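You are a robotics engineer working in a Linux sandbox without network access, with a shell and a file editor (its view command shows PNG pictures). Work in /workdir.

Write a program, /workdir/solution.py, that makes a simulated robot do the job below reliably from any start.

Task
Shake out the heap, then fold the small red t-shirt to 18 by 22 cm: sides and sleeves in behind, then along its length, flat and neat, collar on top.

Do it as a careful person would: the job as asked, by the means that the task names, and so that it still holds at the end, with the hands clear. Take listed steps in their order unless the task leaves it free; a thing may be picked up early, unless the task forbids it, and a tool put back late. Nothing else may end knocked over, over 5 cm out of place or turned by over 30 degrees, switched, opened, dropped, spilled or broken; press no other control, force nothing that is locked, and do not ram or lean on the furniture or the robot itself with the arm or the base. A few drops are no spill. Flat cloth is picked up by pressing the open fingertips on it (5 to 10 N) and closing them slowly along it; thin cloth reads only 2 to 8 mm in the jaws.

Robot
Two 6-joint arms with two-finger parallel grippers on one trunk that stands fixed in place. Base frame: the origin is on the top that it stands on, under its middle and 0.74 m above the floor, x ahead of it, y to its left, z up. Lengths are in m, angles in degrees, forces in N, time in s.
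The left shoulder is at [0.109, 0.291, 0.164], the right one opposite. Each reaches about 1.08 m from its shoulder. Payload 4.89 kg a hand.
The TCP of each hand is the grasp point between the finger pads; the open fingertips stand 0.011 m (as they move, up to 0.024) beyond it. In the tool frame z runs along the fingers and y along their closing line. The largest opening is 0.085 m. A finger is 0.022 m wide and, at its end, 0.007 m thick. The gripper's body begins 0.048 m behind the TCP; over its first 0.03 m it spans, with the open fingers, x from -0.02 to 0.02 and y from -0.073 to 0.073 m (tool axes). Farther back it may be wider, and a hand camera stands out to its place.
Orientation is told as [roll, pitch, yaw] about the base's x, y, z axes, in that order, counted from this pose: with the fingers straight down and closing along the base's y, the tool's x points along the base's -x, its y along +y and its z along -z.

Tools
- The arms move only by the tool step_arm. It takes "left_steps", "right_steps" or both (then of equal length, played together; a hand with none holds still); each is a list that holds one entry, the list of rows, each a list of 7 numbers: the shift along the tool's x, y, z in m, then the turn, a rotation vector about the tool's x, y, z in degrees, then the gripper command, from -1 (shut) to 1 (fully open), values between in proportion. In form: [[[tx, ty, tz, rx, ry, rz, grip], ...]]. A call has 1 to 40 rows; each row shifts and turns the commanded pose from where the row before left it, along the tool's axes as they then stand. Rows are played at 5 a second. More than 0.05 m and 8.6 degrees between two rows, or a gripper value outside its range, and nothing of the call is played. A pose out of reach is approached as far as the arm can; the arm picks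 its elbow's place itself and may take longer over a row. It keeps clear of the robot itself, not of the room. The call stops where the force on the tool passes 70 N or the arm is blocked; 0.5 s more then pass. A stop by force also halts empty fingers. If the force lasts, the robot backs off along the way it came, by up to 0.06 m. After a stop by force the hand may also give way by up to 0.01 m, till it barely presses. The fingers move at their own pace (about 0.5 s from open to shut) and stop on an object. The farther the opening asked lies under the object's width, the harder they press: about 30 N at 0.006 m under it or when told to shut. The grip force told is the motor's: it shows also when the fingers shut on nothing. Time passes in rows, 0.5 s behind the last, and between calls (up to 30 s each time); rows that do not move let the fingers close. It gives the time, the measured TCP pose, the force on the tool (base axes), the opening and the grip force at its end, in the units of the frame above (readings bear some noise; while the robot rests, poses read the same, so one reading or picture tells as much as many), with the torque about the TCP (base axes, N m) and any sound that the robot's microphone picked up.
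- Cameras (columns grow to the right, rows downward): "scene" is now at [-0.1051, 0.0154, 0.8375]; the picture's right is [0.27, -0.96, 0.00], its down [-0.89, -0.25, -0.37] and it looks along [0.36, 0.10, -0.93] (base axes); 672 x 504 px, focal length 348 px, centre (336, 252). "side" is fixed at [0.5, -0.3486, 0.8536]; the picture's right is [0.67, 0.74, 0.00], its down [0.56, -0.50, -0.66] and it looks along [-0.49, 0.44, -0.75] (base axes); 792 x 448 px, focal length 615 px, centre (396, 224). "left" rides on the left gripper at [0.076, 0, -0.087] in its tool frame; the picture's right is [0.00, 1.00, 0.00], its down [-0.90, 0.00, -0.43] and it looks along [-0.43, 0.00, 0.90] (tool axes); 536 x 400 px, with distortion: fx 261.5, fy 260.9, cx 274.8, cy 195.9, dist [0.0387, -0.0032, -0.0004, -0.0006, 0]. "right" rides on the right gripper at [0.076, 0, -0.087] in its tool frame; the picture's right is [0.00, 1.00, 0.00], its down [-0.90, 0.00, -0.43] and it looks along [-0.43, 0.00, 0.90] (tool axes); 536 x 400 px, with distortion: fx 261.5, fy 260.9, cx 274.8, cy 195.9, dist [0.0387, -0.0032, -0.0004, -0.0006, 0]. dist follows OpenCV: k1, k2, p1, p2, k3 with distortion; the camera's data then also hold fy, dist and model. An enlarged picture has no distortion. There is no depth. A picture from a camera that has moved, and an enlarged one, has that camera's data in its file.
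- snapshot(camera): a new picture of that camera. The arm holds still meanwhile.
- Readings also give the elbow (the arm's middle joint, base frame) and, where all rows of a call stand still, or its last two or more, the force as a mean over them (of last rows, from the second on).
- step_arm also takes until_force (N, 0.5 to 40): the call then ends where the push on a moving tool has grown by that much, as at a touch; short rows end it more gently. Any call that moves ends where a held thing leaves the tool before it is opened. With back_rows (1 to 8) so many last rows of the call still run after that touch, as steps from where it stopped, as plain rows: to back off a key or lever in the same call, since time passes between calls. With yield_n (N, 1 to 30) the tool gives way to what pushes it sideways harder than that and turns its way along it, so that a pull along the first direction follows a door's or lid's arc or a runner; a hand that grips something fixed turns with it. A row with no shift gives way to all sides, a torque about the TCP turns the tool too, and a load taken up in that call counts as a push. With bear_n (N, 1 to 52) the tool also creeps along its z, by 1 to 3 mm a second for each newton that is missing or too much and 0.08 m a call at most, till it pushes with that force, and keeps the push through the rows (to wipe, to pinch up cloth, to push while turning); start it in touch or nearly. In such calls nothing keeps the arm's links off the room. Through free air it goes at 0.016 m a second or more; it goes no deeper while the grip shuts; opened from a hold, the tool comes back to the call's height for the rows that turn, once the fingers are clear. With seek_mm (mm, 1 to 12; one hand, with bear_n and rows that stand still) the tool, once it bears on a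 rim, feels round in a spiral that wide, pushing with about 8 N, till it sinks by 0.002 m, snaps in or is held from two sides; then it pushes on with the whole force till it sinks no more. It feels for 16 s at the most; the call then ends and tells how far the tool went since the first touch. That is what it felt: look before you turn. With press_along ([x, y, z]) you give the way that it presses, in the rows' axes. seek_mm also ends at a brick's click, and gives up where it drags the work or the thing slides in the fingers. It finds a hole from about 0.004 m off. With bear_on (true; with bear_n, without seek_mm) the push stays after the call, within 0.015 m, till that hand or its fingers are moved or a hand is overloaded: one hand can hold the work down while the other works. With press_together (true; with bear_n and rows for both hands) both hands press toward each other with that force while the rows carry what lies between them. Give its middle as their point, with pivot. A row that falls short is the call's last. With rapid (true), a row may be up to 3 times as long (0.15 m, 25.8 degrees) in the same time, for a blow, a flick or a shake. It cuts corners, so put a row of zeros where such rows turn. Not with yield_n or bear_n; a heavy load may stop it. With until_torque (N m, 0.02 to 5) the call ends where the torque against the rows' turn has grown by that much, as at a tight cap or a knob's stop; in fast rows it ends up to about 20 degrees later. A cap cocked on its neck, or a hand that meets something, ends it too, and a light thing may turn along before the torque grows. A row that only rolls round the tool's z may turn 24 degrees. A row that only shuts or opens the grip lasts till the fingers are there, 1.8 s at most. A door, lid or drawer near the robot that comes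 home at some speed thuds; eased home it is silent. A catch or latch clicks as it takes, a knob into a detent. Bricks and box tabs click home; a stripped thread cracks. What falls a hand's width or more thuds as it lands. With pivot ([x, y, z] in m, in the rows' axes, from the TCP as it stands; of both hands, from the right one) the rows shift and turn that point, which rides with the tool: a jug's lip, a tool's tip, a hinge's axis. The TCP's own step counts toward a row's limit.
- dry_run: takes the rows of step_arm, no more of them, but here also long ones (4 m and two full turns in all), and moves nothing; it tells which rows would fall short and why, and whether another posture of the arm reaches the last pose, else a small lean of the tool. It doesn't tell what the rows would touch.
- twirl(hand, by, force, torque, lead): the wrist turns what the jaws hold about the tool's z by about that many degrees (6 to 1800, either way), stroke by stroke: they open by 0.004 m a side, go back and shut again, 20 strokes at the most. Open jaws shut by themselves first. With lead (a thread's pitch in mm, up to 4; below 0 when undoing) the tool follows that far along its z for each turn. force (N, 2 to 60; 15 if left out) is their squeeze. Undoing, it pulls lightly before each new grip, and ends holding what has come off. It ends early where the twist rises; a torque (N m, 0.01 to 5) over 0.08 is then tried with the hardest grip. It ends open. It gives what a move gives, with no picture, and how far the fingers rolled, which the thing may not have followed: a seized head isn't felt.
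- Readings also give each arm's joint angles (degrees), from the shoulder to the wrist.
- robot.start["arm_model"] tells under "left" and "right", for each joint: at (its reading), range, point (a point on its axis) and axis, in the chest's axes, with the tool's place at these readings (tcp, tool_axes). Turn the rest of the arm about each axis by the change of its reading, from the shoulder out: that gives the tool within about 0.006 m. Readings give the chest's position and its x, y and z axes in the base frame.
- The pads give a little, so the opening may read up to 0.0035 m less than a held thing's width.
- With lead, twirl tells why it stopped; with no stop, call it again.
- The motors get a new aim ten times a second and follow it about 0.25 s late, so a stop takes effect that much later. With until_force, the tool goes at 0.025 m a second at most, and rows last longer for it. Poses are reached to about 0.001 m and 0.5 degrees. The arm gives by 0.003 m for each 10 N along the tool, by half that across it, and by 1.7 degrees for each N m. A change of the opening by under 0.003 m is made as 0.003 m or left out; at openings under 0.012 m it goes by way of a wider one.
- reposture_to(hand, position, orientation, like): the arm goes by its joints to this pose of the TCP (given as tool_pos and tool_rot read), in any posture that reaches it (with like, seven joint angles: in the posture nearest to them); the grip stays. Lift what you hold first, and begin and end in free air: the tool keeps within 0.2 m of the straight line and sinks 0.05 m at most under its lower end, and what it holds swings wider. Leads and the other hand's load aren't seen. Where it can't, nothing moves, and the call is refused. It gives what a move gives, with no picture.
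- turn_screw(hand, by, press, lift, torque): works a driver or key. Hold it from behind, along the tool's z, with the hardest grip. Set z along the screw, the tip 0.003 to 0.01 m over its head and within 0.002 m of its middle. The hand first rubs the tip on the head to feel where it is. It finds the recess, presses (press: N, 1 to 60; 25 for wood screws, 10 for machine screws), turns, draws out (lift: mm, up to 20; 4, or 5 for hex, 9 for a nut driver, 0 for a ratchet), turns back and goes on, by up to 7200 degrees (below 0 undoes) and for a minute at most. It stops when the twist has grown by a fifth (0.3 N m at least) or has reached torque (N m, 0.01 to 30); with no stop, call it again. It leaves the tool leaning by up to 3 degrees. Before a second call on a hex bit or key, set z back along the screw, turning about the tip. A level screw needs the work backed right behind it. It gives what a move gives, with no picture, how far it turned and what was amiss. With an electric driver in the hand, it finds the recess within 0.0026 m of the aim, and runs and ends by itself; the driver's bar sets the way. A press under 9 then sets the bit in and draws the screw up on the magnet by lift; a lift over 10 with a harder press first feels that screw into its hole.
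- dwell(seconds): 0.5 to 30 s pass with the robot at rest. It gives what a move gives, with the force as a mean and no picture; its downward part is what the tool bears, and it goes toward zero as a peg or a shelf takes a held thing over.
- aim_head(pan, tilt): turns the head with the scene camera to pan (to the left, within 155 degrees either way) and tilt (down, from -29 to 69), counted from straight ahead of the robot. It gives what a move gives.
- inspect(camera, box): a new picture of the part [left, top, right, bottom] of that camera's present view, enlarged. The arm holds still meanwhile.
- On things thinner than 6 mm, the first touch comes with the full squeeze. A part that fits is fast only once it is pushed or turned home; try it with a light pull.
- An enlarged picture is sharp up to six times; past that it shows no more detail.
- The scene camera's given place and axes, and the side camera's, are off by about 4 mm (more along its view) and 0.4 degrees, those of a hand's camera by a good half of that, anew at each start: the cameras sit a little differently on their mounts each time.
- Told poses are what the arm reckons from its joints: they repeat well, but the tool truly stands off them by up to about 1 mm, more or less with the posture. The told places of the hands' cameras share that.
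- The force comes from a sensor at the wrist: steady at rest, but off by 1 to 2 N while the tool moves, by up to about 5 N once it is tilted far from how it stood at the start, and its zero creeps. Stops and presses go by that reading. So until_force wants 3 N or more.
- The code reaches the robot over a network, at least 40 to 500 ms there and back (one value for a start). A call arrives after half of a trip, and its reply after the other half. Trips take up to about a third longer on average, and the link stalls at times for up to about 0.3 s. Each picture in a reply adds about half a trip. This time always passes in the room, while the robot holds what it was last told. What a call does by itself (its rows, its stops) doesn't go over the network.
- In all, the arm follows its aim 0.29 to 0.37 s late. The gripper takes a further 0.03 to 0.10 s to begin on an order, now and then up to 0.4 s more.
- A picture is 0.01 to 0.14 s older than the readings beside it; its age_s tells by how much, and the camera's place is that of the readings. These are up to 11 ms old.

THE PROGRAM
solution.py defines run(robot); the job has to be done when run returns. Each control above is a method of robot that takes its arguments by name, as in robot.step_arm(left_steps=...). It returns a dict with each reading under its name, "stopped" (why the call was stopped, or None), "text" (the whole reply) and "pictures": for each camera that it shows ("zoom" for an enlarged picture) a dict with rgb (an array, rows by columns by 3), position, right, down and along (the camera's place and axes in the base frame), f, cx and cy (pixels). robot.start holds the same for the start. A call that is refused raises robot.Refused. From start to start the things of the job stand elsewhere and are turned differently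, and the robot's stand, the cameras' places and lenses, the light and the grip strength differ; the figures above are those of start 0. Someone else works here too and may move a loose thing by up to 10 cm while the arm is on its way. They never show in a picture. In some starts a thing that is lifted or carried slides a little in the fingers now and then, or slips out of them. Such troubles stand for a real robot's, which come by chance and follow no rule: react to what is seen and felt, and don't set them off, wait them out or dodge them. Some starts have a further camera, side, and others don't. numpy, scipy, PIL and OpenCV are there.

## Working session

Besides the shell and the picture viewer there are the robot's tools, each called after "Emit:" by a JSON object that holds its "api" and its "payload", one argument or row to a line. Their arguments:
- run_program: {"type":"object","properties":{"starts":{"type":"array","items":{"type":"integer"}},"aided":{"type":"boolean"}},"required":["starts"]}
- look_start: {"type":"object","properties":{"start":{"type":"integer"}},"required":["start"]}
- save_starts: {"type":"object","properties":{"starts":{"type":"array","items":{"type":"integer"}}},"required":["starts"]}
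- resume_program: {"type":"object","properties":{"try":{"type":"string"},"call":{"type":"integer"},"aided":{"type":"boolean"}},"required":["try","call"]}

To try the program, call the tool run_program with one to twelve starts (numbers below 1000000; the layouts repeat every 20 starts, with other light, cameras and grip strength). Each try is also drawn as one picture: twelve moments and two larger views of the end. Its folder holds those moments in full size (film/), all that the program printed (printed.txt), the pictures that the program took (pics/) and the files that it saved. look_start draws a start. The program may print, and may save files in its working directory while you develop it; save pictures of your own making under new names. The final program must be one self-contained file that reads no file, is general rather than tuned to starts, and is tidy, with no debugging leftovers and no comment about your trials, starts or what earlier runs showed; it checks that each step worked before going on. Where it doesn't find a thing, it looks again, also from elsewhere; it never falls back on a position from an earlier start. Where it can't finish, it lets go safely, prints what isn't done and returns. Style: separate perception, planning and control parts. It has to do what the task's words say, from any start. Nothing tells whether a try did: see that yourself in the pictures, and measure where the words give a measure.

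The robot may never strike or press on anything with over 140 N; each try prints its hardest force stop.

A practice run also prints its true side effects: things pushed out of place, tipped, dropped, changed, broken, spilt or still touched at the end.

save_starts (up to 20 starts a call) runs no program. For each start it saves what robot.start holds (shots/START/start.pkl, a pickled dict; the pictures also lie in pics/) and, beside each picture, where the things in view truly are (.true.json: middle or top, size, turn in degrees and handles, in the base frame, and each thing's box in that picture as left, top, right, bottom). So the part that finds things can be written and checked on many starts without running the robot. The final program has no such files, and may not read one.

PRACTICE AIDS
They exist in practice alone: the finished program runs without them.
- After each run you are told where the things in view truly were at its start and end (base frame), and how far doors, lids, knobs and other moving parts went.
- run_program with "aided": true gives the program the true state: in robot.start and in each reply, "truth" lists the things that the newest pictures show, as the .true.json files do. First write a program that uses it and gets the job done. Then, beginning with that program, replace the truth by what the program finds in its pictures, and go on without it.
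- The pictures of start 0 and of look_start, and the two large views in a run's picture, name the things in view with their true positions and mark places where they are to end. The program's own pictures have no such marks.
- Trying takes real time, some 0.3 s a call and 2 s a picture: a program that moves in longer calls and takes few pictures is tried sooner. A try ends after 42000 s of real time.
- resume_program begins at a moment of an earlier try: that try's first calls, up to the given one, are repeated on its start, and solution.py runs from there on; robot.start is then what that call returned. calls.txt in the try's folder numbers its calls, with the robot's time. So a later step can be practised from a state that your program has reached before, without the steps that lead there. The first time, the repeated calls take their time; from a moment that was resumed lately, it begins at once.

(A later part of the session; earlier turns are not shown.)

View /workdir/dev/v.jpg

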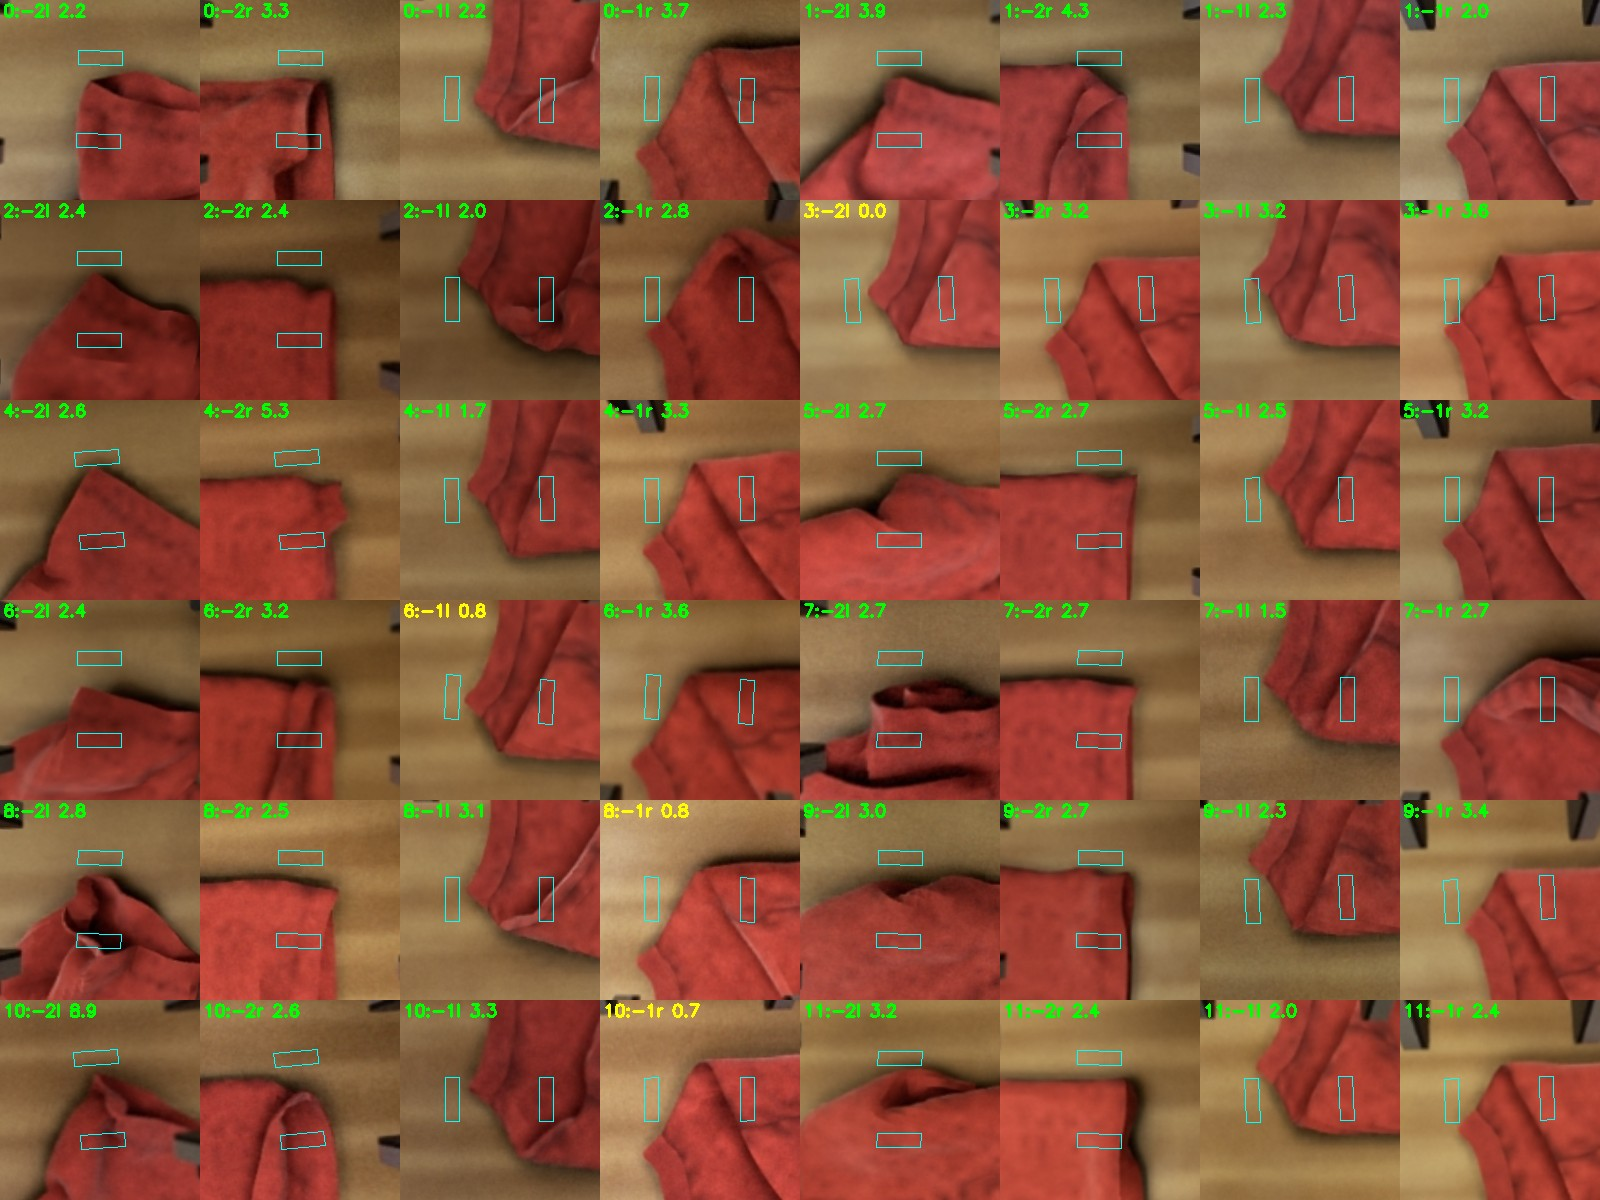

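```bash
cd /workdir; ls; ls src dev; wc -l src/*; cat src/p0.py src/p4.py
```

```text
__pycache__
dev
pics
runs
shots
solution.py
src
src_old_010
start0
dev:
S.py
base.py
build.sh
common.py
common2.py
dbg.py
e1.py
e2.py
e3.py
e4.py
e5.py
e6.py
e7.py
e8.py
edges.py
hump.py
ids.py
kin.py
last.py
log.py
mock0.py
mock1.py
pinches.py
quiet.py
r1.py
res.sh
sheet.py
sizes.py
stage.py
starts0.jpg
starts1.jpg
starts2.jpg
starts3.jpg
t_dry.py
t_feas.py
t_fit.py
t_lay.py
t_mc.py
t_neck.py
t_room.py
tail13.py
tap.py
tops.py
util.py
v.jpg
v1.jpg
v13.py
v2.jpg

src:
p0.py
p1.py
p2a.py
p2b.py
p3.py
p4.py
   56 src/p0.py
  279 src/p1.py
  154 src/p2a.py
  291 src/p2b.py
  141 src/p3.py
  200 src/p4.py
 1121 total
"""Shake out a heaped red t-shirt and fold it to 18 by 22 cm with two arms.

Perception turns pictures into top views of the table and reads the shirt's
outline in them. Planning chooses grips and hand paths that keep clear of the
robot and the room. Control plays them and checks the readings. The job puts
the steps in order and looks at the result of each before it goes on.

A hand's state is (x, y, z, roll, pitch, yaw) in m and rad: the point between
its shut fingertips and its orientation. Both hands make an array (2, 6), left
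first, and a path is an array (rows, 2, 6).
"""
import contextlib
import functools
import itertools
import math
from collections import namedtuple

import cv2
import numpy as np
from scipy.ndimage import gaussian_filter1d, map_coordinates
from scipy.spatial import cKDTree
from scipy.spatial.transform import Rotation

FOLDED_WIDTH, FOLDED_LENGTH = 0.18, 0.22
HANDS = ("left", "right")
UP = np.array([0.0, 0.0, 1.0])


class Setback(Exception):
    """A step did not work as planned."""


class Miss(Setback):
    """The hands did not take the cloth along, and it lies about as it did."""


class Slip(Setback):
    """The cloth has left a hand."""


def unit(vector):
    return vector / np.maximum(np.linalg.norm(vector, axis=-1, keepdims=True), 1e-9)


def across(direction):
    """The level direction a quarter turn to the left of the given one."""
    return np.array([-direction[1], direction[0]])


def heading(direction):
    return math.atan2(direction[1], direction[0])


def wrap(angle):
    return (angle + math.pi) % (2 * math.pi) - math.pi



# --------------------------------------------------------------------------
# The job
# --------------------------------------------------------------------------

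MOST_LIFTS = 14
SIZE_TOLERANCE = 0.025
# Seen aslant, the packet's near side adds about this much to its width.
SEEN_SIDE = 0.01


class Job:
    """The steps in their order, each with the look that tells whether it worked."""

    def __init__(self, robot):
        self.arms, self.cameras = Arms(robot), Cameras(robot)
        self.room = self.cameras.search(lambda picture: Room(picture, robot_capsules(self.arms.state)))
        self.outline = self.picture = self.last_held = None
        self.likely_along = np.array([1.0, 0.0])
        self.lifts = self.misses = 0
        self.left_to_do = []

    def park(self):
        self.arms.travel(park_pose(self.arms.state, self.room), self.room)

    def look(self):
        self.park()
        self.outline, self.picture = self.cameras.find_shirt(self.room)

    def let_go(self):
        """Set down what the hands hold and open them."""
        if self.arms.holding.any():
            with contextlib.suppress(Setback):
                self.arms.play_on(set_down_path(self.arms.state, self.arms.holding, self.room))
        if self.arms.opening == 0:
            self.arms.release(LIFT_OPENING)

    @property
    def depth(self):
        """How much farther in the cloth is gripped after misses."""
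        return 0.004 * (self.misses % 4)

    def take(self, path, opening, thickness):
        """Pinch as planned, corrected by the hands' own view. Gives the path that begins at the pinch."""
        self.arms.travel(path[0], self.room, opening)
        pictures = [self.cameras.snapshot(hand) for hand in HANDS]
        shift, fit = cloth_shift(self.outline, pictures, path[1, :, :2])
        if fit > 0.7:
            path = path + np.r_[shift, 0, 0, 0, 0]
        elif not self.misses:
            raise Miss("the shirt is not where it was seen")
        self.arms.pinch(path[1], thickness)
        if not self.arms.holding.all():
            self.arms.release(opening)
            raise Miss("a hand has pinched no cloth")
        return path[1:]

    def shake(self, path, widest):
        """Lift the cloth, draw it taut and shake it. Gives how far it hangs down."""
        self.lifts += 1
        self.arms.play(path[1:np.argmax(path[:, 0, 2]) + 1])
        self.arms.play(stretch_path(self.arms.state, widest)[1:], until_force=3)
        self.arms.play(shake_path(self.arms.state), rapid=True)
        if not self.arms.holding.all():
            raise Slip("the shirt has left a hand")
        view = [[HANG[0], HANG[1] + side * 0.3, z] for side in (1, -1) for z in (0.0, HANG[2] + 0.02)]
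        return hanging_length(self.cameras.enlarged(view), self.arms.state)

    def lay(self, wishes):
        path = first_possible(lambda wish: lay_path(wish, self.room), wishes)
        self.arms.play(path[1:-SWEEP_ROWS])
        self.last_held = self.arms.state[:, :2]
        self.arms.sweep_off(path[-SWEEP_ROWS:], 0.03)
        self.likely_along = np.array([1.0, 0.0] if abs(bar_angle(path[-1])) < 1 else [0.0, 1.0])
        self.misses = 0

    def lift_by_corners(self):
        pairs = corner_grips(self.outline, self.last_held, self.depth)[self.misses // 4:]
        path = first_possible(lambda grips: plan_pinch(grips, lambda pinch, _: lift_path(pinch), self.room), pairs)
        length = self.shake(self.take(path, LIFT_OPENING, 0.015), 0.54)
        wishes = crosswise_lays(self.arms.state, length, self.room)
        if hand_span(self.arms.state) < 0.36 and length > 0.33:
            angles = (math.pi / 2, -math.pi / 2)
            wishes = lengthwise_lays(self.arms.state, angles, min(length, 0.45), self.room) + wishes
        self.lay(wishes)

    def lift_by_hem(self, hem, turn_over):
        path = plan_pinch(hem_grips(self.outline, hem, self.depth),
                          lambda pinch, _: hem_carry(pinch, hem, turn_over, self.room), self.room)
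        path = self.take(path, LIFT_OPENING, 0.005)
        length = self.shake(path, HEM_SPAN + 0.04)
        angles = [hem_lay_angle(path[0], hem, turn_over)]
        self.lay(lengthwise_lays(self.arms.state, angles, SHIRT_LENGTH, self.room)
                 + crosswise_lays(self.arms.state, length, self.room))

    def can_fold_sides(self, body):
        try:
            for side in (1, -1):
                plan_fold(side_fold(side, self.outline, body, self.room, 0), self.room)
        except Setback:
            return False
        return True

    def shake_out(self):
        """Lift, shake and lay the shirt till it lies open on its front. Gives its body frame."""
        lifts_before, hem_tries, smoothings = self.lifts, 0, 0
        self.misses = 0
        while self.misses < 10:
            self.look()
            shirt = Shirt(self.outline, self.picture, self.likely_along)
            if shirt.is_face_down and self.lifts > lifts_before:
                settled = shirt.is_smooth or smoothings >= 2 or self.lifts >= MOST_LIFTS
                if settled and self.can_fold_sides(shirt.body):
                    return shirt.body
                smoothings += 1
            if self.lifts >= MOST_LIFTS:
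                break
            by_hem = shirt.hem_is_spread and hem_tries < 3
            hem_tries = 0 if not by_hem or shirt.is_open and not self.misses else hem_tries + 1
            try:
                if by_hem:
                    self.lift_by_hem(shirt.hem, turn_over=not shirt.is_face_down)
                else:
                    self.lift_by_corners()
            except Setback as setback:
                print("Trying again:", setback)
                self.misses += 1
                self.let_go()
        raise Setback("the shirt could not be laid open")

    def carry_over(self, fold):
        """Take a flap over its line; if it slips on the way there, take it back."""
        path = self.take(plan_fold(fold, self.room), fold.opening, 0.015)
        arch, sweep = path[:-SWEEP_ROWS], path[-SWEEP_ROWS:]
        try:
            self.arms.play(arch[1:])
        except Slip as slip:
            if self.arms.row_of(arch) < 0.75 * len(arch):
                self.arms.play_on(np.concatenate([arch[:0:-1], [raised(arch[0], 0.006)]]))
                self.arms.sweep_off(with_sweep(self.arms.state[None], -fold.inward, 0.005)[1:], 0.03)
                raise Miss("the cloth has slipped") from slip
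            self.arms.play_on(arch)
        self.arms.sweep_off(sweep, 0.016 + fold.sweep / 4)

    def look_for(self, ring, body, tolerance):
        """Look for a shirt with this outline, wherever it now lies. Gives its body frame."""
        self.look()
        shape = np.column_stack(body.measure(np.vstack([ring, ring[:1]])))
        body, misfit = self.outline.match(shape, body.along)
        if misfit > tolerance:
            raise Setback("the shirt has not the shape that it should have")
        return body

    def fold(self, choose, body):
        """Make one fold and check it. Gives the body frame as it then lies."""
        for self.misses in range(4):
            fold, ring = choose(self.outline, body, self.room, self.depth), self.outline.ring
            try:
                self.carry_over(fold)
                return self.look_for(ring[(ring - fold.line) @ fold.inward > 0], body, 0.012)
            except Miss as miss:
                print("Trying again:", miss)
                body = self.look_for(ring, body, 0.018)
        raise Setback("the cloth could not be taken over the fold")

    def check_packet(self, body):
        width, length, filled = packet_size(self.outline, body)
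        width -= SEEN_SIDE
        size = f"{100 * width:.1f} by {100 * length:.1f} cm"
        if max(abs(width - FOLDED_WIDTH), abs(length - FOLDED_LENGTH)) > SIZE_TOLERANCE or filled < 0.85:
            raise Setback(f"the packet measures {size} and fills {filled:.0%} of that")
        print("The shirt is folded to", size)

    def attempt(self):
        self.left_to_do = ["shake out", "fold one side in", "fold the other side in", "fold along the length"]
        body = self.shake_out()
        for choose in (functools.partial(side_fold, 1), functools.partial(side_fold, -1), length_fold):
            del self.left_to_do[0]
            body = self.fold(choose, body)
        self.check_packet(body)


def run(robot):
    try:
        job = Job(robot)
    except Setback as setback:
        print("Nothing is done:", setback)
        return
    for _ in range(4):
        try:
            return job.attempt()
        except Setback as setback:
            print("Setback:", setback)
            with contextlib.suppress(Setback):
                job.let_go()
                job.park()
        if job.lifts >= MOST_LIFTS:
            break
    print("Not done:", ", ".join(job.left_to_do))
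```

```bash
cd /workdir; cat src/p2b.py
```

```text
# --------------------------------------------------------------------------
# Planning: where to grip
# --------------------------------------------------------------------------

# closing: the heading of the jaws' line; rest: the height at which a fold lays this grip down.
Grip = namedtuple("Grip", "place closing rest", defaults=[0.0])
Fold = namedtuple("Fold", "grips line inward opening sweep")

LIFT_OPENING = 0.04
SIDE_OPENING, SIDE_SWEEP = 0.034, 0.03
LENGTH_OPENING, LENGTH_SWEEP = 0.04, 0.06
# A fold's edge comes to lie this far inside the line that the hands swing over.
SIDE_ROLL, LENGTH_ROLL = 0.003, 0.012


def corner_grips(outline, last_held, depth):
    """Pairs of grips at corners, best first: far apart, and far from the line that the cloth last hung from."""
    def promise(pair):
        places = np.array([corner.place for corner in pair])
        aside = 0 if last_held is None else (places - last_held[0]) @ across(unit(last_held[1] - last_held[0]))
        return np.linalg.norm(places[0] - places[1]) + 1.5 * np.abs(aside).max()

    pairs = sorted(itertools.combinations(outline.corners(), 2), key=promise, reverse=True)
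    return [[Grip(corner.place - (0.015 + depth) * corner.outward, heading(across(corner.outward)))
             for corner in pair] for pair in pairs]


def hem_grips(outline, hem, depth):
    grips = []
    for side in (1, -1):
        left = side * (outline.edge(hem, side * hem.left, hem.place(0.025, 0)) - 0.012 - depth)
        low = -outline.edge(hem, -hem.along, hem.place(0, left - side * 0.006))
        grips.append(Grip(hem.place(low + 0.014 + depth, left), heading(hem.along)))
    return grips


def drawn_in(place, inward, room):
    """A place moved onto the cloth as far as the jaws need to clear the wall and the things."""
    for shift in np.arange(0, 0.03, 0.002):
        jaw = np.r_[place + (shift - 0.04) * inward, 0.08]
        if room.thing_gap(jaw[None])[0] > 0.034 and jaw[0] < room.far - 0.046:
            break
    return place + shift * inward


def side_reach(outline, body, side):
    """How far the trunk of the shirt reaches out to one side."""
    return np.median([outline.edge(body, side * body.left, body.place(along, 0))
                      for along in np.linspace(0.04, 0.34, 7)])


def side_fold(side, outline, body, room, depth):
    """Fold one side in by its sleeve's end and its corner of the hem."""
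    out = side * body.left
    other = side_reach(outline, body, -side)
    other_is_in = other < 0.12
    half = FOLDED_WIDTH - other if other_is_in else FOLDED_WIDTH / 2
    sleeve = sleeve_end(outline, body, side)
    edge = outline.edge(body, out, body.place(0.025, 0))
    low = -outline.edge(body, -body.along, body.place(0, side * (edge - 0.025)))
    places = (sleeve.place - (0.014 + depth) * unit(sleeve.outward + out),
              body.place(low + 0.016 + depth, side * (edge - 0.01 - depth)))
    grips = [Grip(drawn_in(place, -out, room), heading(out), rest)
             for place, rest in zip(places, (0.018 if other_is_in else 0.012, 0.01))]
    return Fold(grips, body.place(0, side * (half + SIDE_ROLL)), -out, SIDE_OPENING, SIDE_SWEEP)


def length_fold(outline, body, room, depth):
    """Fold the shoulders, taken on both sides of the collar, over onto the hem."""
    middle = (side_reach(outline, body, 1) - side_reach(outline, body, -1)) / 2
    grips = []
    for side in (1, -1):
        top = outline.edge(body, body.along, body.place(0, middle + side * 0.063))
        grips.append(Grip(body.place(top - 0.012 - depth, middle + side * 0.068), heading(body.along), 0.02))
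    low = np.percentile(body.measure(outline.ring)[0], 5)
    return Fold(grips, body.place(low + FOLDED_LENGTH + LENGTH_ROLL, 0), -body.along, LENGTH_OPENING, LENGTH_SWEEP)


# --------------------------------------------------------------------------
# Planning: moves with the cloth
# --------------------------------------------------------------------------

PARK = np.array([[0.45, 0.41, 0.22], [0.45, -0.30, 0.22]])
HANG = np.array([0.40, 0.05, 0.52])
HOVER = 0.09
SWEEP_ROWS = 5
HEM_SPAN, SHIRT_LENGTH = 0.32, 0.41
LEAN = np.array([0.0, 0.0, 0.0, 0.4, 0.4, 0.06])
ROAM = np.array([0.06, 0.06, 0.03, 0.4, 0.4, 0.3])
LAY_START, LAY_END, LAY_EARLY, LAY_REST, LAY_SWEEP = 0.33, -0.16, 0.4, 0.008, 0.04
SIDE_TILT, FOLD_SLACK = 0.0, (0.0, 0.0)


def first_possible(plan, options):
    """The plan for the first of the options that the arms can carry out."""
    for option in options:
        try:
            return plan(option)
        except Setback:
            continue
    raise Setback("the arms cannot reach where they have to")


def raised(state, height):
    return state + np.r_[0, 0, height, 0, 0, 0]


def bar_angle(state):
    """How far the line from the right hand to the left is turned from the base's y."""
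    return wrap(heading(state[0, :2] - state[1, :2]) - math.pi / 2)


def hand_span(state):
    return np.linalg.norm(state[0, :2] - state[1, :2])


def bar_pose(state, middle, angle):
    """Upright hands as far apart as now and turned along with the line between them."""
    half = hand_span(state) / 2 * np.array([-math.sin(angle), math.cos(angle), 0])
    pose = np.zeros((2, 6))
    pose[:, :3] = middle + half, middle - half
    pose[:, 5] = state[:, 5] + angle - bar_angle(state)
    return pose


def bar_path(state, stations, step):
    """A path of both hands through stations (x, y, z, angle), keeping their span."""
    marks = [np.r_[state[:, :3].mean(0), bar_angle(state)]]
    for station in stations:
        change = station - marks[-1]
        rows = max((np.linalg.norm(change[:3]) + abs(change[3]) * hand_span(state) / 2) / step,
                   abs(change[3]) / 0.11, 1)
        marks.extend(np.linspace(marks[-1], station, math.ceil(rows) + 1)[1:])
    path = np.array([bar_pose(state, mark[:3], mark[3]) for mark in marks])
    fading = np.clip(1 - np.arange(len(path)) / 6, 0, 1)[:, None, None]
    return path + fading * (state - path[0])


def held_from_start(path, give):
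    give = np.broadcast_to(give, path.shape).copy()
    give[0] = 0
    return give


def travel_path(state, goal, room):
    """A clear path for empty hands, which first rise off the table."""
    lifted = state.copy()
    lifted[:, 2] = np.maximum(state[:, 2], 0.08)
    first = join([state, lifted], 0.025)
    path = np.concatenate([first, join([lifted, raised(goal, 0.03), goal], 0.04)[1:]])
    give = held_from_start(path, ROAM)
    give[:len(first), :, :3] = 0
    give[-1] = 0
    return relax(path, give, room)


def park_pose(state, room):
    pose = np.column_stack([PARK, np.zeros((2, 2)), state[:, 5].clip(-1.6, 1.6)])
    return relax(pose[None], ROAM, room)[0]


def set_down_path(state, holding, room):
    """Lower hanging cloth onto the middle of the table, and cloth that is held low where it is."""
    goal = park_pose(state, room) if state[:, 2].max() > 0.25 else state.copy()
    goal[holding] = state[holding]
    if state[:, 2].max() > 0.25:
        goal[holding, :2] += HANG[:2] - [0.05, 0] - state[holding, :2].mean(0)
    goal[holding, 2] = np.minimum(state[holding, 2], 0.04)
    path = join([state, goal], 0.03)
    return relax(path, held_from_start(path, ROAM), room)


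def plan_pinch(grips, carry, room):
    """Choose hands and turns for two grips. Gives the path from hovering over them to the end of the carrying.

    carry maps the pinching pose and the grips, left hand first, to the path that begins there.
    """
    options = []
    for pair, flips in itertools.product((grips, grips[::-1]), itertools.product((0, math.pi), repeat=2)):
        pinch = np.array([[*grip.place, 0, 0, 0, wrap(grip.closing - math.pi / 2 + flip)]
                          for grip, flip in zip(pair, flips)])
        if abs(bar_angle(pinch)) > 2.1:
            continue
        wish = np.concatenate([[raised(pinch, HOVER), raised(pinch, HOVER / 2)], carry(pinch, pair)])
        give = np.broadcast_to(LEAN, wish.shape).copy()
        give[2, :, 3:] = 0, 0.15, 0.05
        try:
            path = relax(wish, give, room)
        except Setback:
            continue
        bends = ((path - wish) ** 2).sum((1, 2))
        if np.abs(path[2, :, 4]).max() < 0.55 and np.abs(path - wish)[:, :, 5].max() < 0.25:
            options.append((2 * bends[2] + bends.mean() + 0.01 * np.abs(path[:, :, 5]).mean(), path))
    if not options:
        raise Setback("the hands cannot reach the places to pinch")
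    return np.delete(min(options, key=lambda option: option[0])[1], 1, axis=0)


def with_sweep(path, way, length):
    """The path with last rows in which the opened fingers go on and wipe out the pleat that they held."""
    shifts = np.linspace(0, length, SWEEP_ROWS + 1)[1:, None, None] * np.r_[way, 0, 0, 0, 0]
    return np.concatenate([path, path[-1] + shifts])


def lift_path(pinch):
    start = np.r_[pinch[:, :2].mean(0), 0.05, bar_angle(pinch)]
    return bar_path(pinch, [start, np.r_[HANG, 0]], 0.04)


def stretch_path(state, span):
    half = (span - hand_span(state)) / 2 * np.r_[unit(state[0, :3] - state[1, :3]), 0, 0, 0]
    return join([state, state + [half, -half]], 0.005)


def shake_path(state):
    """Quick strokes up and down, with the cloth just short of taut."""
    eased = stretch_path(state, hand_span(state) - 0.008)[-1]
    return np.array([raised(eased, 0.05 * way) for way in (0, 1, 1, -1, -1, 1, 1, -1, -1, 0)])


def lay_wish(state, start, end, angle, length, sweep, early=0.4):
    """Let the cloth's lowest edge touch the table at the start, then draw it out to the hands' end."""
    way = unit(end - start)
    first, last = np.r_[start - 0.01 * way, length + 0.04, angle], np.r_[end - 0.03 * way, 0.03, angle]
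    stations = [first, first + (last - first) * [early, early, 0.4, 0], last, np.r_[end, LAY_REST, angle]]
    return with_sweep(bar_path(state, np.array(stations), 0.035), way, sweep)


def lengthwise_lays(state, angles, length, room):
    """Ways to lay hanging cloth from left to right, the longest run first."""
    x = min(room.far - 0.32, 0.36)
    start = LAY_START + min(length - SHIRT_LENGTH, 0)
    return [lay_wish(state, np.array([x, start - cut]), np.array([x, LAY_END]), angle, length, LAY_SWEEP, LAY_EARLY)
            for cut in (0, 0.03, 0.06) for angle in angles]


def crosswise_lays(state, length, room):
    """Ways to lay hanging cloth away from the robot, the longest run first."""
    end = np.array([min(room.far - 0.14, 0.53), 0.04])
    length = np.clip(length, 0.27, 0.33)
    return [lay_wish(state, end - [length + 0.03 - cut, 0], end, 0, length - cut, 0) for cut in (0, 0.04, 0.08)]


def lay_path(wish, room):
    give = held_from_start(wish, LEAN)
    give[1:, :, :2] = 0.004
    return relax(wish, give, room)


def hem_lay_angle(pinch, hem, turn_over):
    """The turn of the hands' line with which a shirt taken by its hem is laid on the other face, or the same."""
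    ahead = -across(unit(pinch[0, :2] - pinch[1, :2]))
    return math.copysign(math.pi / 2, hem.along @ ahead) * (-1 if turn_over else 1)


def hem_carry(pinch, hem, turn_over, room):
    """The lift by the hem, with a sketch of the laying that is to follow."""
    lift = lift_path(pinch)
    taut = stretch_path(lift[-1], HEM_SPAN)[-1]
    lay = lengthwise_lays(taut, [hem_lay_angle(pinch, hem, turn_over)], SHIRT_LENGTH, room)[0]
    return np.concatenate([lift, lay[2::2]])


def tipped(pose, way, angle):
    """The hands leaning over toward a way, their fingertips staying in place."""
    turn = Rotation.from_rotvec(angle * np.r_[across(way), 0]) * Rotation.from_euler("xyz", pose[:, 3:])
    return np.column_stack([pose[:, :3], pose[:, 3:] + wrap(turn.as_euler("xyz") - pose[:, 3:])])


def fold_path(pinch, grips, fold):
    """Arches that carry both grips over a fold's line.

    The pinch has gathered some cloth, so the flap is that much shorter than the way to the line.
    """
    gathered = fold.opening / 2
    flap = (fold.line - pinch[:, :2]) @ fold.inward - gathered
    rest = np.array([grip.rest for grip in grips])
    path = []
    for share in np.linspace(0, 1, math.ceil(max(math.pi * flap.max() / 0.028, 10)) + 1):
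        pose, begun = pinch.copy(), min(1, 4 * share)
        slack = FOLD_SLACK[int(share > 0.5)]
        ahead = (1 - slack) * (1 - math.cos(math.pi * share)) + slack * 2 * share
        pose[:, :2] += (gathered * begun + flap * ahead)[:, None] * fold.inward
        pose[:, 2] = 0.85 * flap * math.sin(math.pi * share) + rest * begun
        path.append(tipped(pose, fold.inward, SIDE_TILT * share * (fold.opening == SIDE_OPENING)))
    return with_sweep(np.array(path), fold.inward, fold.sweep)


def plan_fold(fold, room):
    return plan_pinch(fold.grips, lambda pinch, grips: fold_path(pinch, grips, fold), room)
```

```bash
cd /workdir; cat src/p3.py; cat dev/build.sh dev/v13.py dev/tail13.py dev/log.py dev/tap.py
```

```text
# --------------------------------------------------------------------------
# Control
# --------------------------------------------------------------------------

OPEN_WIDTH = 0.085
COMPLIANCE = np.array([0.00015, 0.00015, 0.0003])


class Arms:
    """Plays paths on the robot and keeps track of where the hands were told to be."""

    def __init__(self, robot):
        self.robot = robot
        self.state = np.zeros((2, 6))
        self.opening = OPEN_WIDTH
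        self.read(robot.start)

    def read(self, reply):
        """Take in a reply's readings. Gives how far the hands are from where they were sent."""
        widths = np.array([reply[hand + "_grip_width"] for hand in HANDS])
        self.holding = (widths > 0.0005) & (self.opening == 0)
        forces = np.array([reply[hand + "_contact_force"] for hand in HANDS])
        poses = np.array([[*reply[hand + "_tool_pos"], *np.radians(reply[hand + "_tool_rot"])] for hand in HANDS])
        poses[:, :3] += FINGERTIP * tool_axes(poses)[:, :, 2] - COMPLIANCE * forces
        off = np.column_stack([poses[:, :3] - self.state[:, :3], wrap(poses[:, 3:] - self.state[:, 3:])])
        # The told orientation is truer than a reading under load, unless the hand was stopped.
        off[np.abs(off[:, 3:]).max(1) < 0.025, 3:] = 0
        self.state = self.state + off
        return np.linalg.norm(off[:, :3], axis=1).max()

    def steps(self, poses, openings):
        """The rows of step_arm for both hands: shifts and turns along the tool's own axes."""
        poses = np.concatenate([self.state[None], poses])
        axes = tool_axes(poses)
        tcp = poses[..., :3] - FINGERTIP * axes[..., 2]
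        steps = {}
        for arm, hand in enumerate(HANDS):
            back = axes[:-1, arm].transpose(0, 2, 1)
            shifts = np.einsum("nij,nj->ni", back, np.diff(tcp[:, arm], axis=0))
            turns = Rotation.from_matrix(back @ axes[1:, arm]).as_rotvec(degrees=True)
            grips = np.clip(2 * openings / OPEN_WIDTH - 1, -1, 1)
            steps[hand + "_steps"] = [np.column_stack([shifts, turns, grips]).tolist()]
        return steps

    def play(self, path, openings=None, **options):
        """Move along a path, to its end or to a touch that was asked for."""
        openings = np.broadcast_to(self.opening if openings is None else openings, len(path))
        share = 3 if options.get("rapid") else 1
        rows, state = [], self.state
        for goal, opening in zip(path, openings):
            rows += [(pose, opening) for pose in join([state, goal], 0.049 * share, 0.144 * share)[1:]]
            state = goal
        for first in range(0, len(rows), 40):
            poses, gaps = map(np.array, zip(*rows[first:first + 40]))
            try:
                reply = self.robot.step_arm(**self.steps(poses, gaps), **options)
            except self.robot.Refused as refusal:
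                raise Setback(f"a move was refused: {refusal}") from refusal
            self.state, self.opening = poses[-1], gaps[-1]
            missed, stop = self.read(reply), reply["stopped"]
            if stop and "until_force" in options and "as much as was asked" in stop:
                return
            if stop:
                raise (Slip if "left the tool" in stop else Setback)(stop)
            if missed > 0.03:
                raise Setback("a hand fell short of its path")

    def row_of(self, path):
        """The row of a path that the hands are nearest to."""
        return np.linalg.norm(path[..., :3] - self.state[:, :3], axis=-1).sum(1).argmin()

    def play_on(self, path):
        """Play what is left of a path, even if the cloth slips out meanwhile."""
        for _ in range(len(HANDS) + 1):
            with contextlib.suppress(Slip):
                return self.play(path[self.row_of(path):])

    def travel(self, goal, room, opening=None):
        self.play(travel_path(self.state, goal, room)[1:], opening)

    def pinch(self, pose, thickness):
        """Press the open fingertips on cloth about this thick and close them slowly."""
        self.play(join([self.state, raised(pose, thickness + 0.01)], 0.03)[1:])
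        self.play(join([self.state, raised(pose, -0.004)], 0.005)[1:], until_force=4)
        openings = np.r_[self.opening, np.linspace(self.opening, 0, 5)]
        self.play([self.state] * len(openings), openings, bear_n=6)

    def release(self, opening):
        self.play([self.state] * 2, opening)

    def sweep_off(self, sweep, opening):
        self.release(0.016)
        self.play(sweep, opening)


class Cameras:
    """The head's camera and those on the hands."""

    AIMS = ((0, 58), (0, 68), (25, 62), (-25, 62))

    def __init__(self, robot):
        self.robot = robot
        self.aim = self.whole = None

    def snapshot(self, camera):
        return self.robot.snapshot(camera=camera)["pictures"][camera]

    def turn_head(self, aim):
        if aim != self.aim:
            self.robot.aim_head(pan=aim[0], tilt=aim[1])
            self.aim, self.whole = aim, self.snapshot("scene")

    def enlarged(self, points):
        """A new, enlarged picture of the head's camera that takes in these points."""
        self.turn_head(self.AIMS[0])
        pixels = project(self.whole, points)
        size = self.whole["rgb"].shape[1::-1]
        box = np.r_[pixels.min(0).clip(0, size), pixels.max(0).clip(0, size)].round().astype(int)
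        return self.robot.inspect(camera="scene", box=box.tolist())["pictures"]["zoom"]

    def search(self, read):
        """What read makes of the first whole picture that suits it, looking one way after another."""
        for aim in self.AIMS:
            self.aim = None
            self.turn_head(aim)
            try:
                return read(self.whole)
            except Setback as setback:
                last = setback
        raise last

    def find_shirt(self, room):
        """The outline of the shirt on the table, and the picture that shows it."""
        def read(picture):
            return shirt_on_table(picture, room), picture

        try:
            return read(self.enlarged([[x, y, 0] for x in (0.03, room.far) for y in (-0.28, 0.36)]))
        except Setback:
            return self.search(read)
#!/bin/bash
# build.sh extra files...  -> solution.py (dev build); no arguments: the final file
cd /workdir; cat src/p0.py src/p1.py src/p2a.py src/p2b.py src/p3.py src/p4.py > dev/S.py
if [ $# = 0 ]; then cp dev/S.py solution.py; else cat dev/S.py dev/quiet.py dev/ids.py "$@" > solution.py; fi

def variant(i):
    global LAY_EARLY, LAY_REST, LAY_SWEEP, SIDE_TILT, SIDE_SWEEP, FOLD_SLACK
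    # early, rest, lay sweep, side tilt, side sweep, slack
    V = {0: (0.4, 0.007, 0.04, 0, 0.03, (0, 0)),
         1: (0.55, 0.007, 0.04, 0, 0.03, (1, 0)),
         2: (0.55, 0.010, 0.04, 0, 0.03, (1, 1)),
         3: (0.4, 0.010, 0.04, 25, 0.03, (1, 0)),
         4: (0.65, 0.007, 0.04, 25, 0.03, (1, 1)),
         5: (0.4, 0.005, 0.04, 0, 0.045, (1, 1)),
         6: (0.55, 0.005, 0.04, 0, 0.045, (1, 0)),
         7: (0.4, 0.007, 0.055, 0, 0.015, (1, 0)),
         8: (0.55, 0.007, 0.055, 25, 0.015, (0, 0)),
         9: (0.65, 0.007, 0.03, 0, 0.03, (0, 0)),
         10: (0.4, 0.005, 0.03, 25, 0.045, (1, 0.5)),
         11: (0.55, 0.007, 0.04, 0, 0.015, (1, 0.5))}[i % 12]
    print("variant", i, V)
    LAY_EARLY, LAY_REST, LAY_SWEEP, SIDE_TILT, SIDE_SWEEP, FOLD_SLACK = V
    SIDE_TILT = math.radians(SIDE_TILT)

_check = Job.check_packet
def check_packet(s, body):
    def close():
        c = s.outline.centre
        s.cameras.enlarged([[*(c + [a, b]), 0] for a in (-.15, .15) for b in (-.17, .17)])
    def side_view():
        c = s.outline.centre
        q = park_pose(s.arms.state, s.room); q[0] = [c[0], c[1] + 0.15, 0.05, 0, -0.6, -math.pi / 2]
        s.arms.travel(relax(q[None], ROAM, s.room)[0], s.room, 0.085); s.cameras.snapshot("left")
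    try:
        _check(s, body)
    except Setback as e:
        print("CHECK FAILED", e)
    close()
    try:
        side_view(); s.park()
        st, poses = s.arms.state, []
        line = [np.r_[body.place(a, 0), z] for a, z in ((0.17, 0.08), (0.17, 0.035), (0.11, 0.024), (0.05, 0.018), (0.01, 0.016), (-0.02, 0.016))]
        for p in line:
            q = st.copy(); q[1] = [*p, 0, 0, wrap(2 * (heading(body.left) - math.pi / 2)) / 2]; poses.append(q)
        path = relax(join(poses, 0.015), LEAN, s.room)
        s.arms.travel(path[0], s.room, 0.085)
        s.arms.play(path[1:])
        s.look(); packet_size(s.outline, body); close(); side_view(); s.park()
    except Setback as e:
        print("TAIL FAILED", e)
Job.check_packet = check_packet
MOST_LIFTS = 6

# dev: logging around the real functions
def _wrap(name, show):
    f = globals()[name]
    def g(*a, **k):
        t = time.process_time(); r = f(*a, **k); print(name, show(r, *a), "cpu %.1f" % (time.process_time() - t)); return r
    globals()[name] = g
_wrap("cloth_shift", lambda r, *a: (r[0].round(4).tolist(), round(float(r[1]), 3)))
_wrap("plan_pinch", lambda r, *a: (r[1, :, :2].round(4).tolist(), np.degrees(r[1, :, 3:]).round().tolist(), "end", r[-6, :, :3].round(3).tolist(), np.degrees(r[-6, :, 3:]).round().tolist(), "lean", np.degrees(np.abs(r[:, :, 3:5]).max()).round()))
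_wrap("lay_path", lambda r, w, *a: (r[-6, :, :3].round(3).tolist(), np.degrees(r[-6, :, 3:]).round().tolist(), "ymax", w[:, :, 1].mean(1).max().round(3), "lean", np.degrees(np.abs(r[:, :, 3:5]).max()).round()))
_wrap("hanging_length", lambda r, p, st: (round(r, 3), "span", hand_span(st).round(3)))
_wrap("front_seam", lambda r, *a: round(float(r), 4))
_wrap("packet_size", lambda r, *a: np.round(r, 4).tolist())
_Shirt = Shirt
class Shirt(_Shirt):
    def __init__(s, o, pic, al):
        _Shirt.__init__(s, o, pic, al)
        print("shirt", "hem" * int(s.hem_is_spread), "open" * int(s.is_open), "down" * int(s.is_face_down), "smooth" * int(s.is_smooth), s.body.origin.round(3), s.body.along.round(3),
              "len %.3f area %.4f" % (s.body.measure(o.ring)[0].max(), o.area), [np.round(s.body.measure(sleeve_end(o, s.body, k).place), 3).tolist() for k in (1, -1)])
_look_for = Job.look_for
def look_for(s, ring, body, tol):
    try:
        return _look_for(s, ring, body, tol)
    finally:
        b, m = s.outline.match(np.column_stack(body.measure(np.vstack([ring, ring[:1]]))), body.along)
        E = lambda k: [round(1000 * s.outline.edge(b, k * b.left, b.place(a, 0))) for a in (0.03, 0.1, 0.17, 0.25, 0.33) if a < b.measure(s.outline.ring)[0].max() - 0.02]
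        print("look_for misfit %.4f" % m, "moved", np.round(body.measure(b.origin), 3), "turn %.1f" % math.degrees(heading(b.along) - heading(body.along)), "edges", E(1), E(-1), "along", np.percentile(b.measure(s.outline.ring)[0], [0, 5, 95, 100]).round(3))
Job.look_for = look_for
_run = run
def run(robot):
    i = IDS.get(tuple(robot.start["left_tool_pos"]))
    if "variant" in globals(): variant(i)
    _run(Tap(robot))

import time
class Tap:
    """dev: logs every call"""
    def __init__(s, robot):
        s.r = robot; s.start = robot.start; s.Refused = robot.Refused; s.T = None; s.n = 0
        s.note(robot.start)
    def note(s, r):
        for t in r.get("truth", []) or []:
            if "shirt" in t["name"]:
                s.T = t
                print("   TRUTH", {k: v for k, v in t.items() if k not in ("name", "box")})
    def __getattr__(s, name):
        def call(**kw):
            t = time.time()
            r = getattr(s.r, name)(**kw)
            s.n += 1
            o = {k: v for k, v in kw.items() if not k.endswith("_steps")}
            n = len(kw["left_steps"][0]) if "left_steps" in kw else ""
            print("#%d" % s.n, name, n, o, "real %.0f" % (time.time() - t), "clock", r.get("clock"), r.get("stopped") or "")
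            if name == "step_arm":
                for h in HANDS:
                    print("     ", h[0], r[h + "_tool_pos"], r[h + "_tool_rot"], "F", r[h + "_contact_force"], "w", r[h + "_grip_width"], r[h + "_grip_force"])
                extra = [l for l in r["text"].split("\n") if not l.startswith(("left_", "right_", "clock", "chest", "head", "left joints", "right joints", "stopped"))]
                if extra: print("      TEXT", extra)
            elif kw.get("camera") == "scene":
                s.note(r)
            return r
        return call
```

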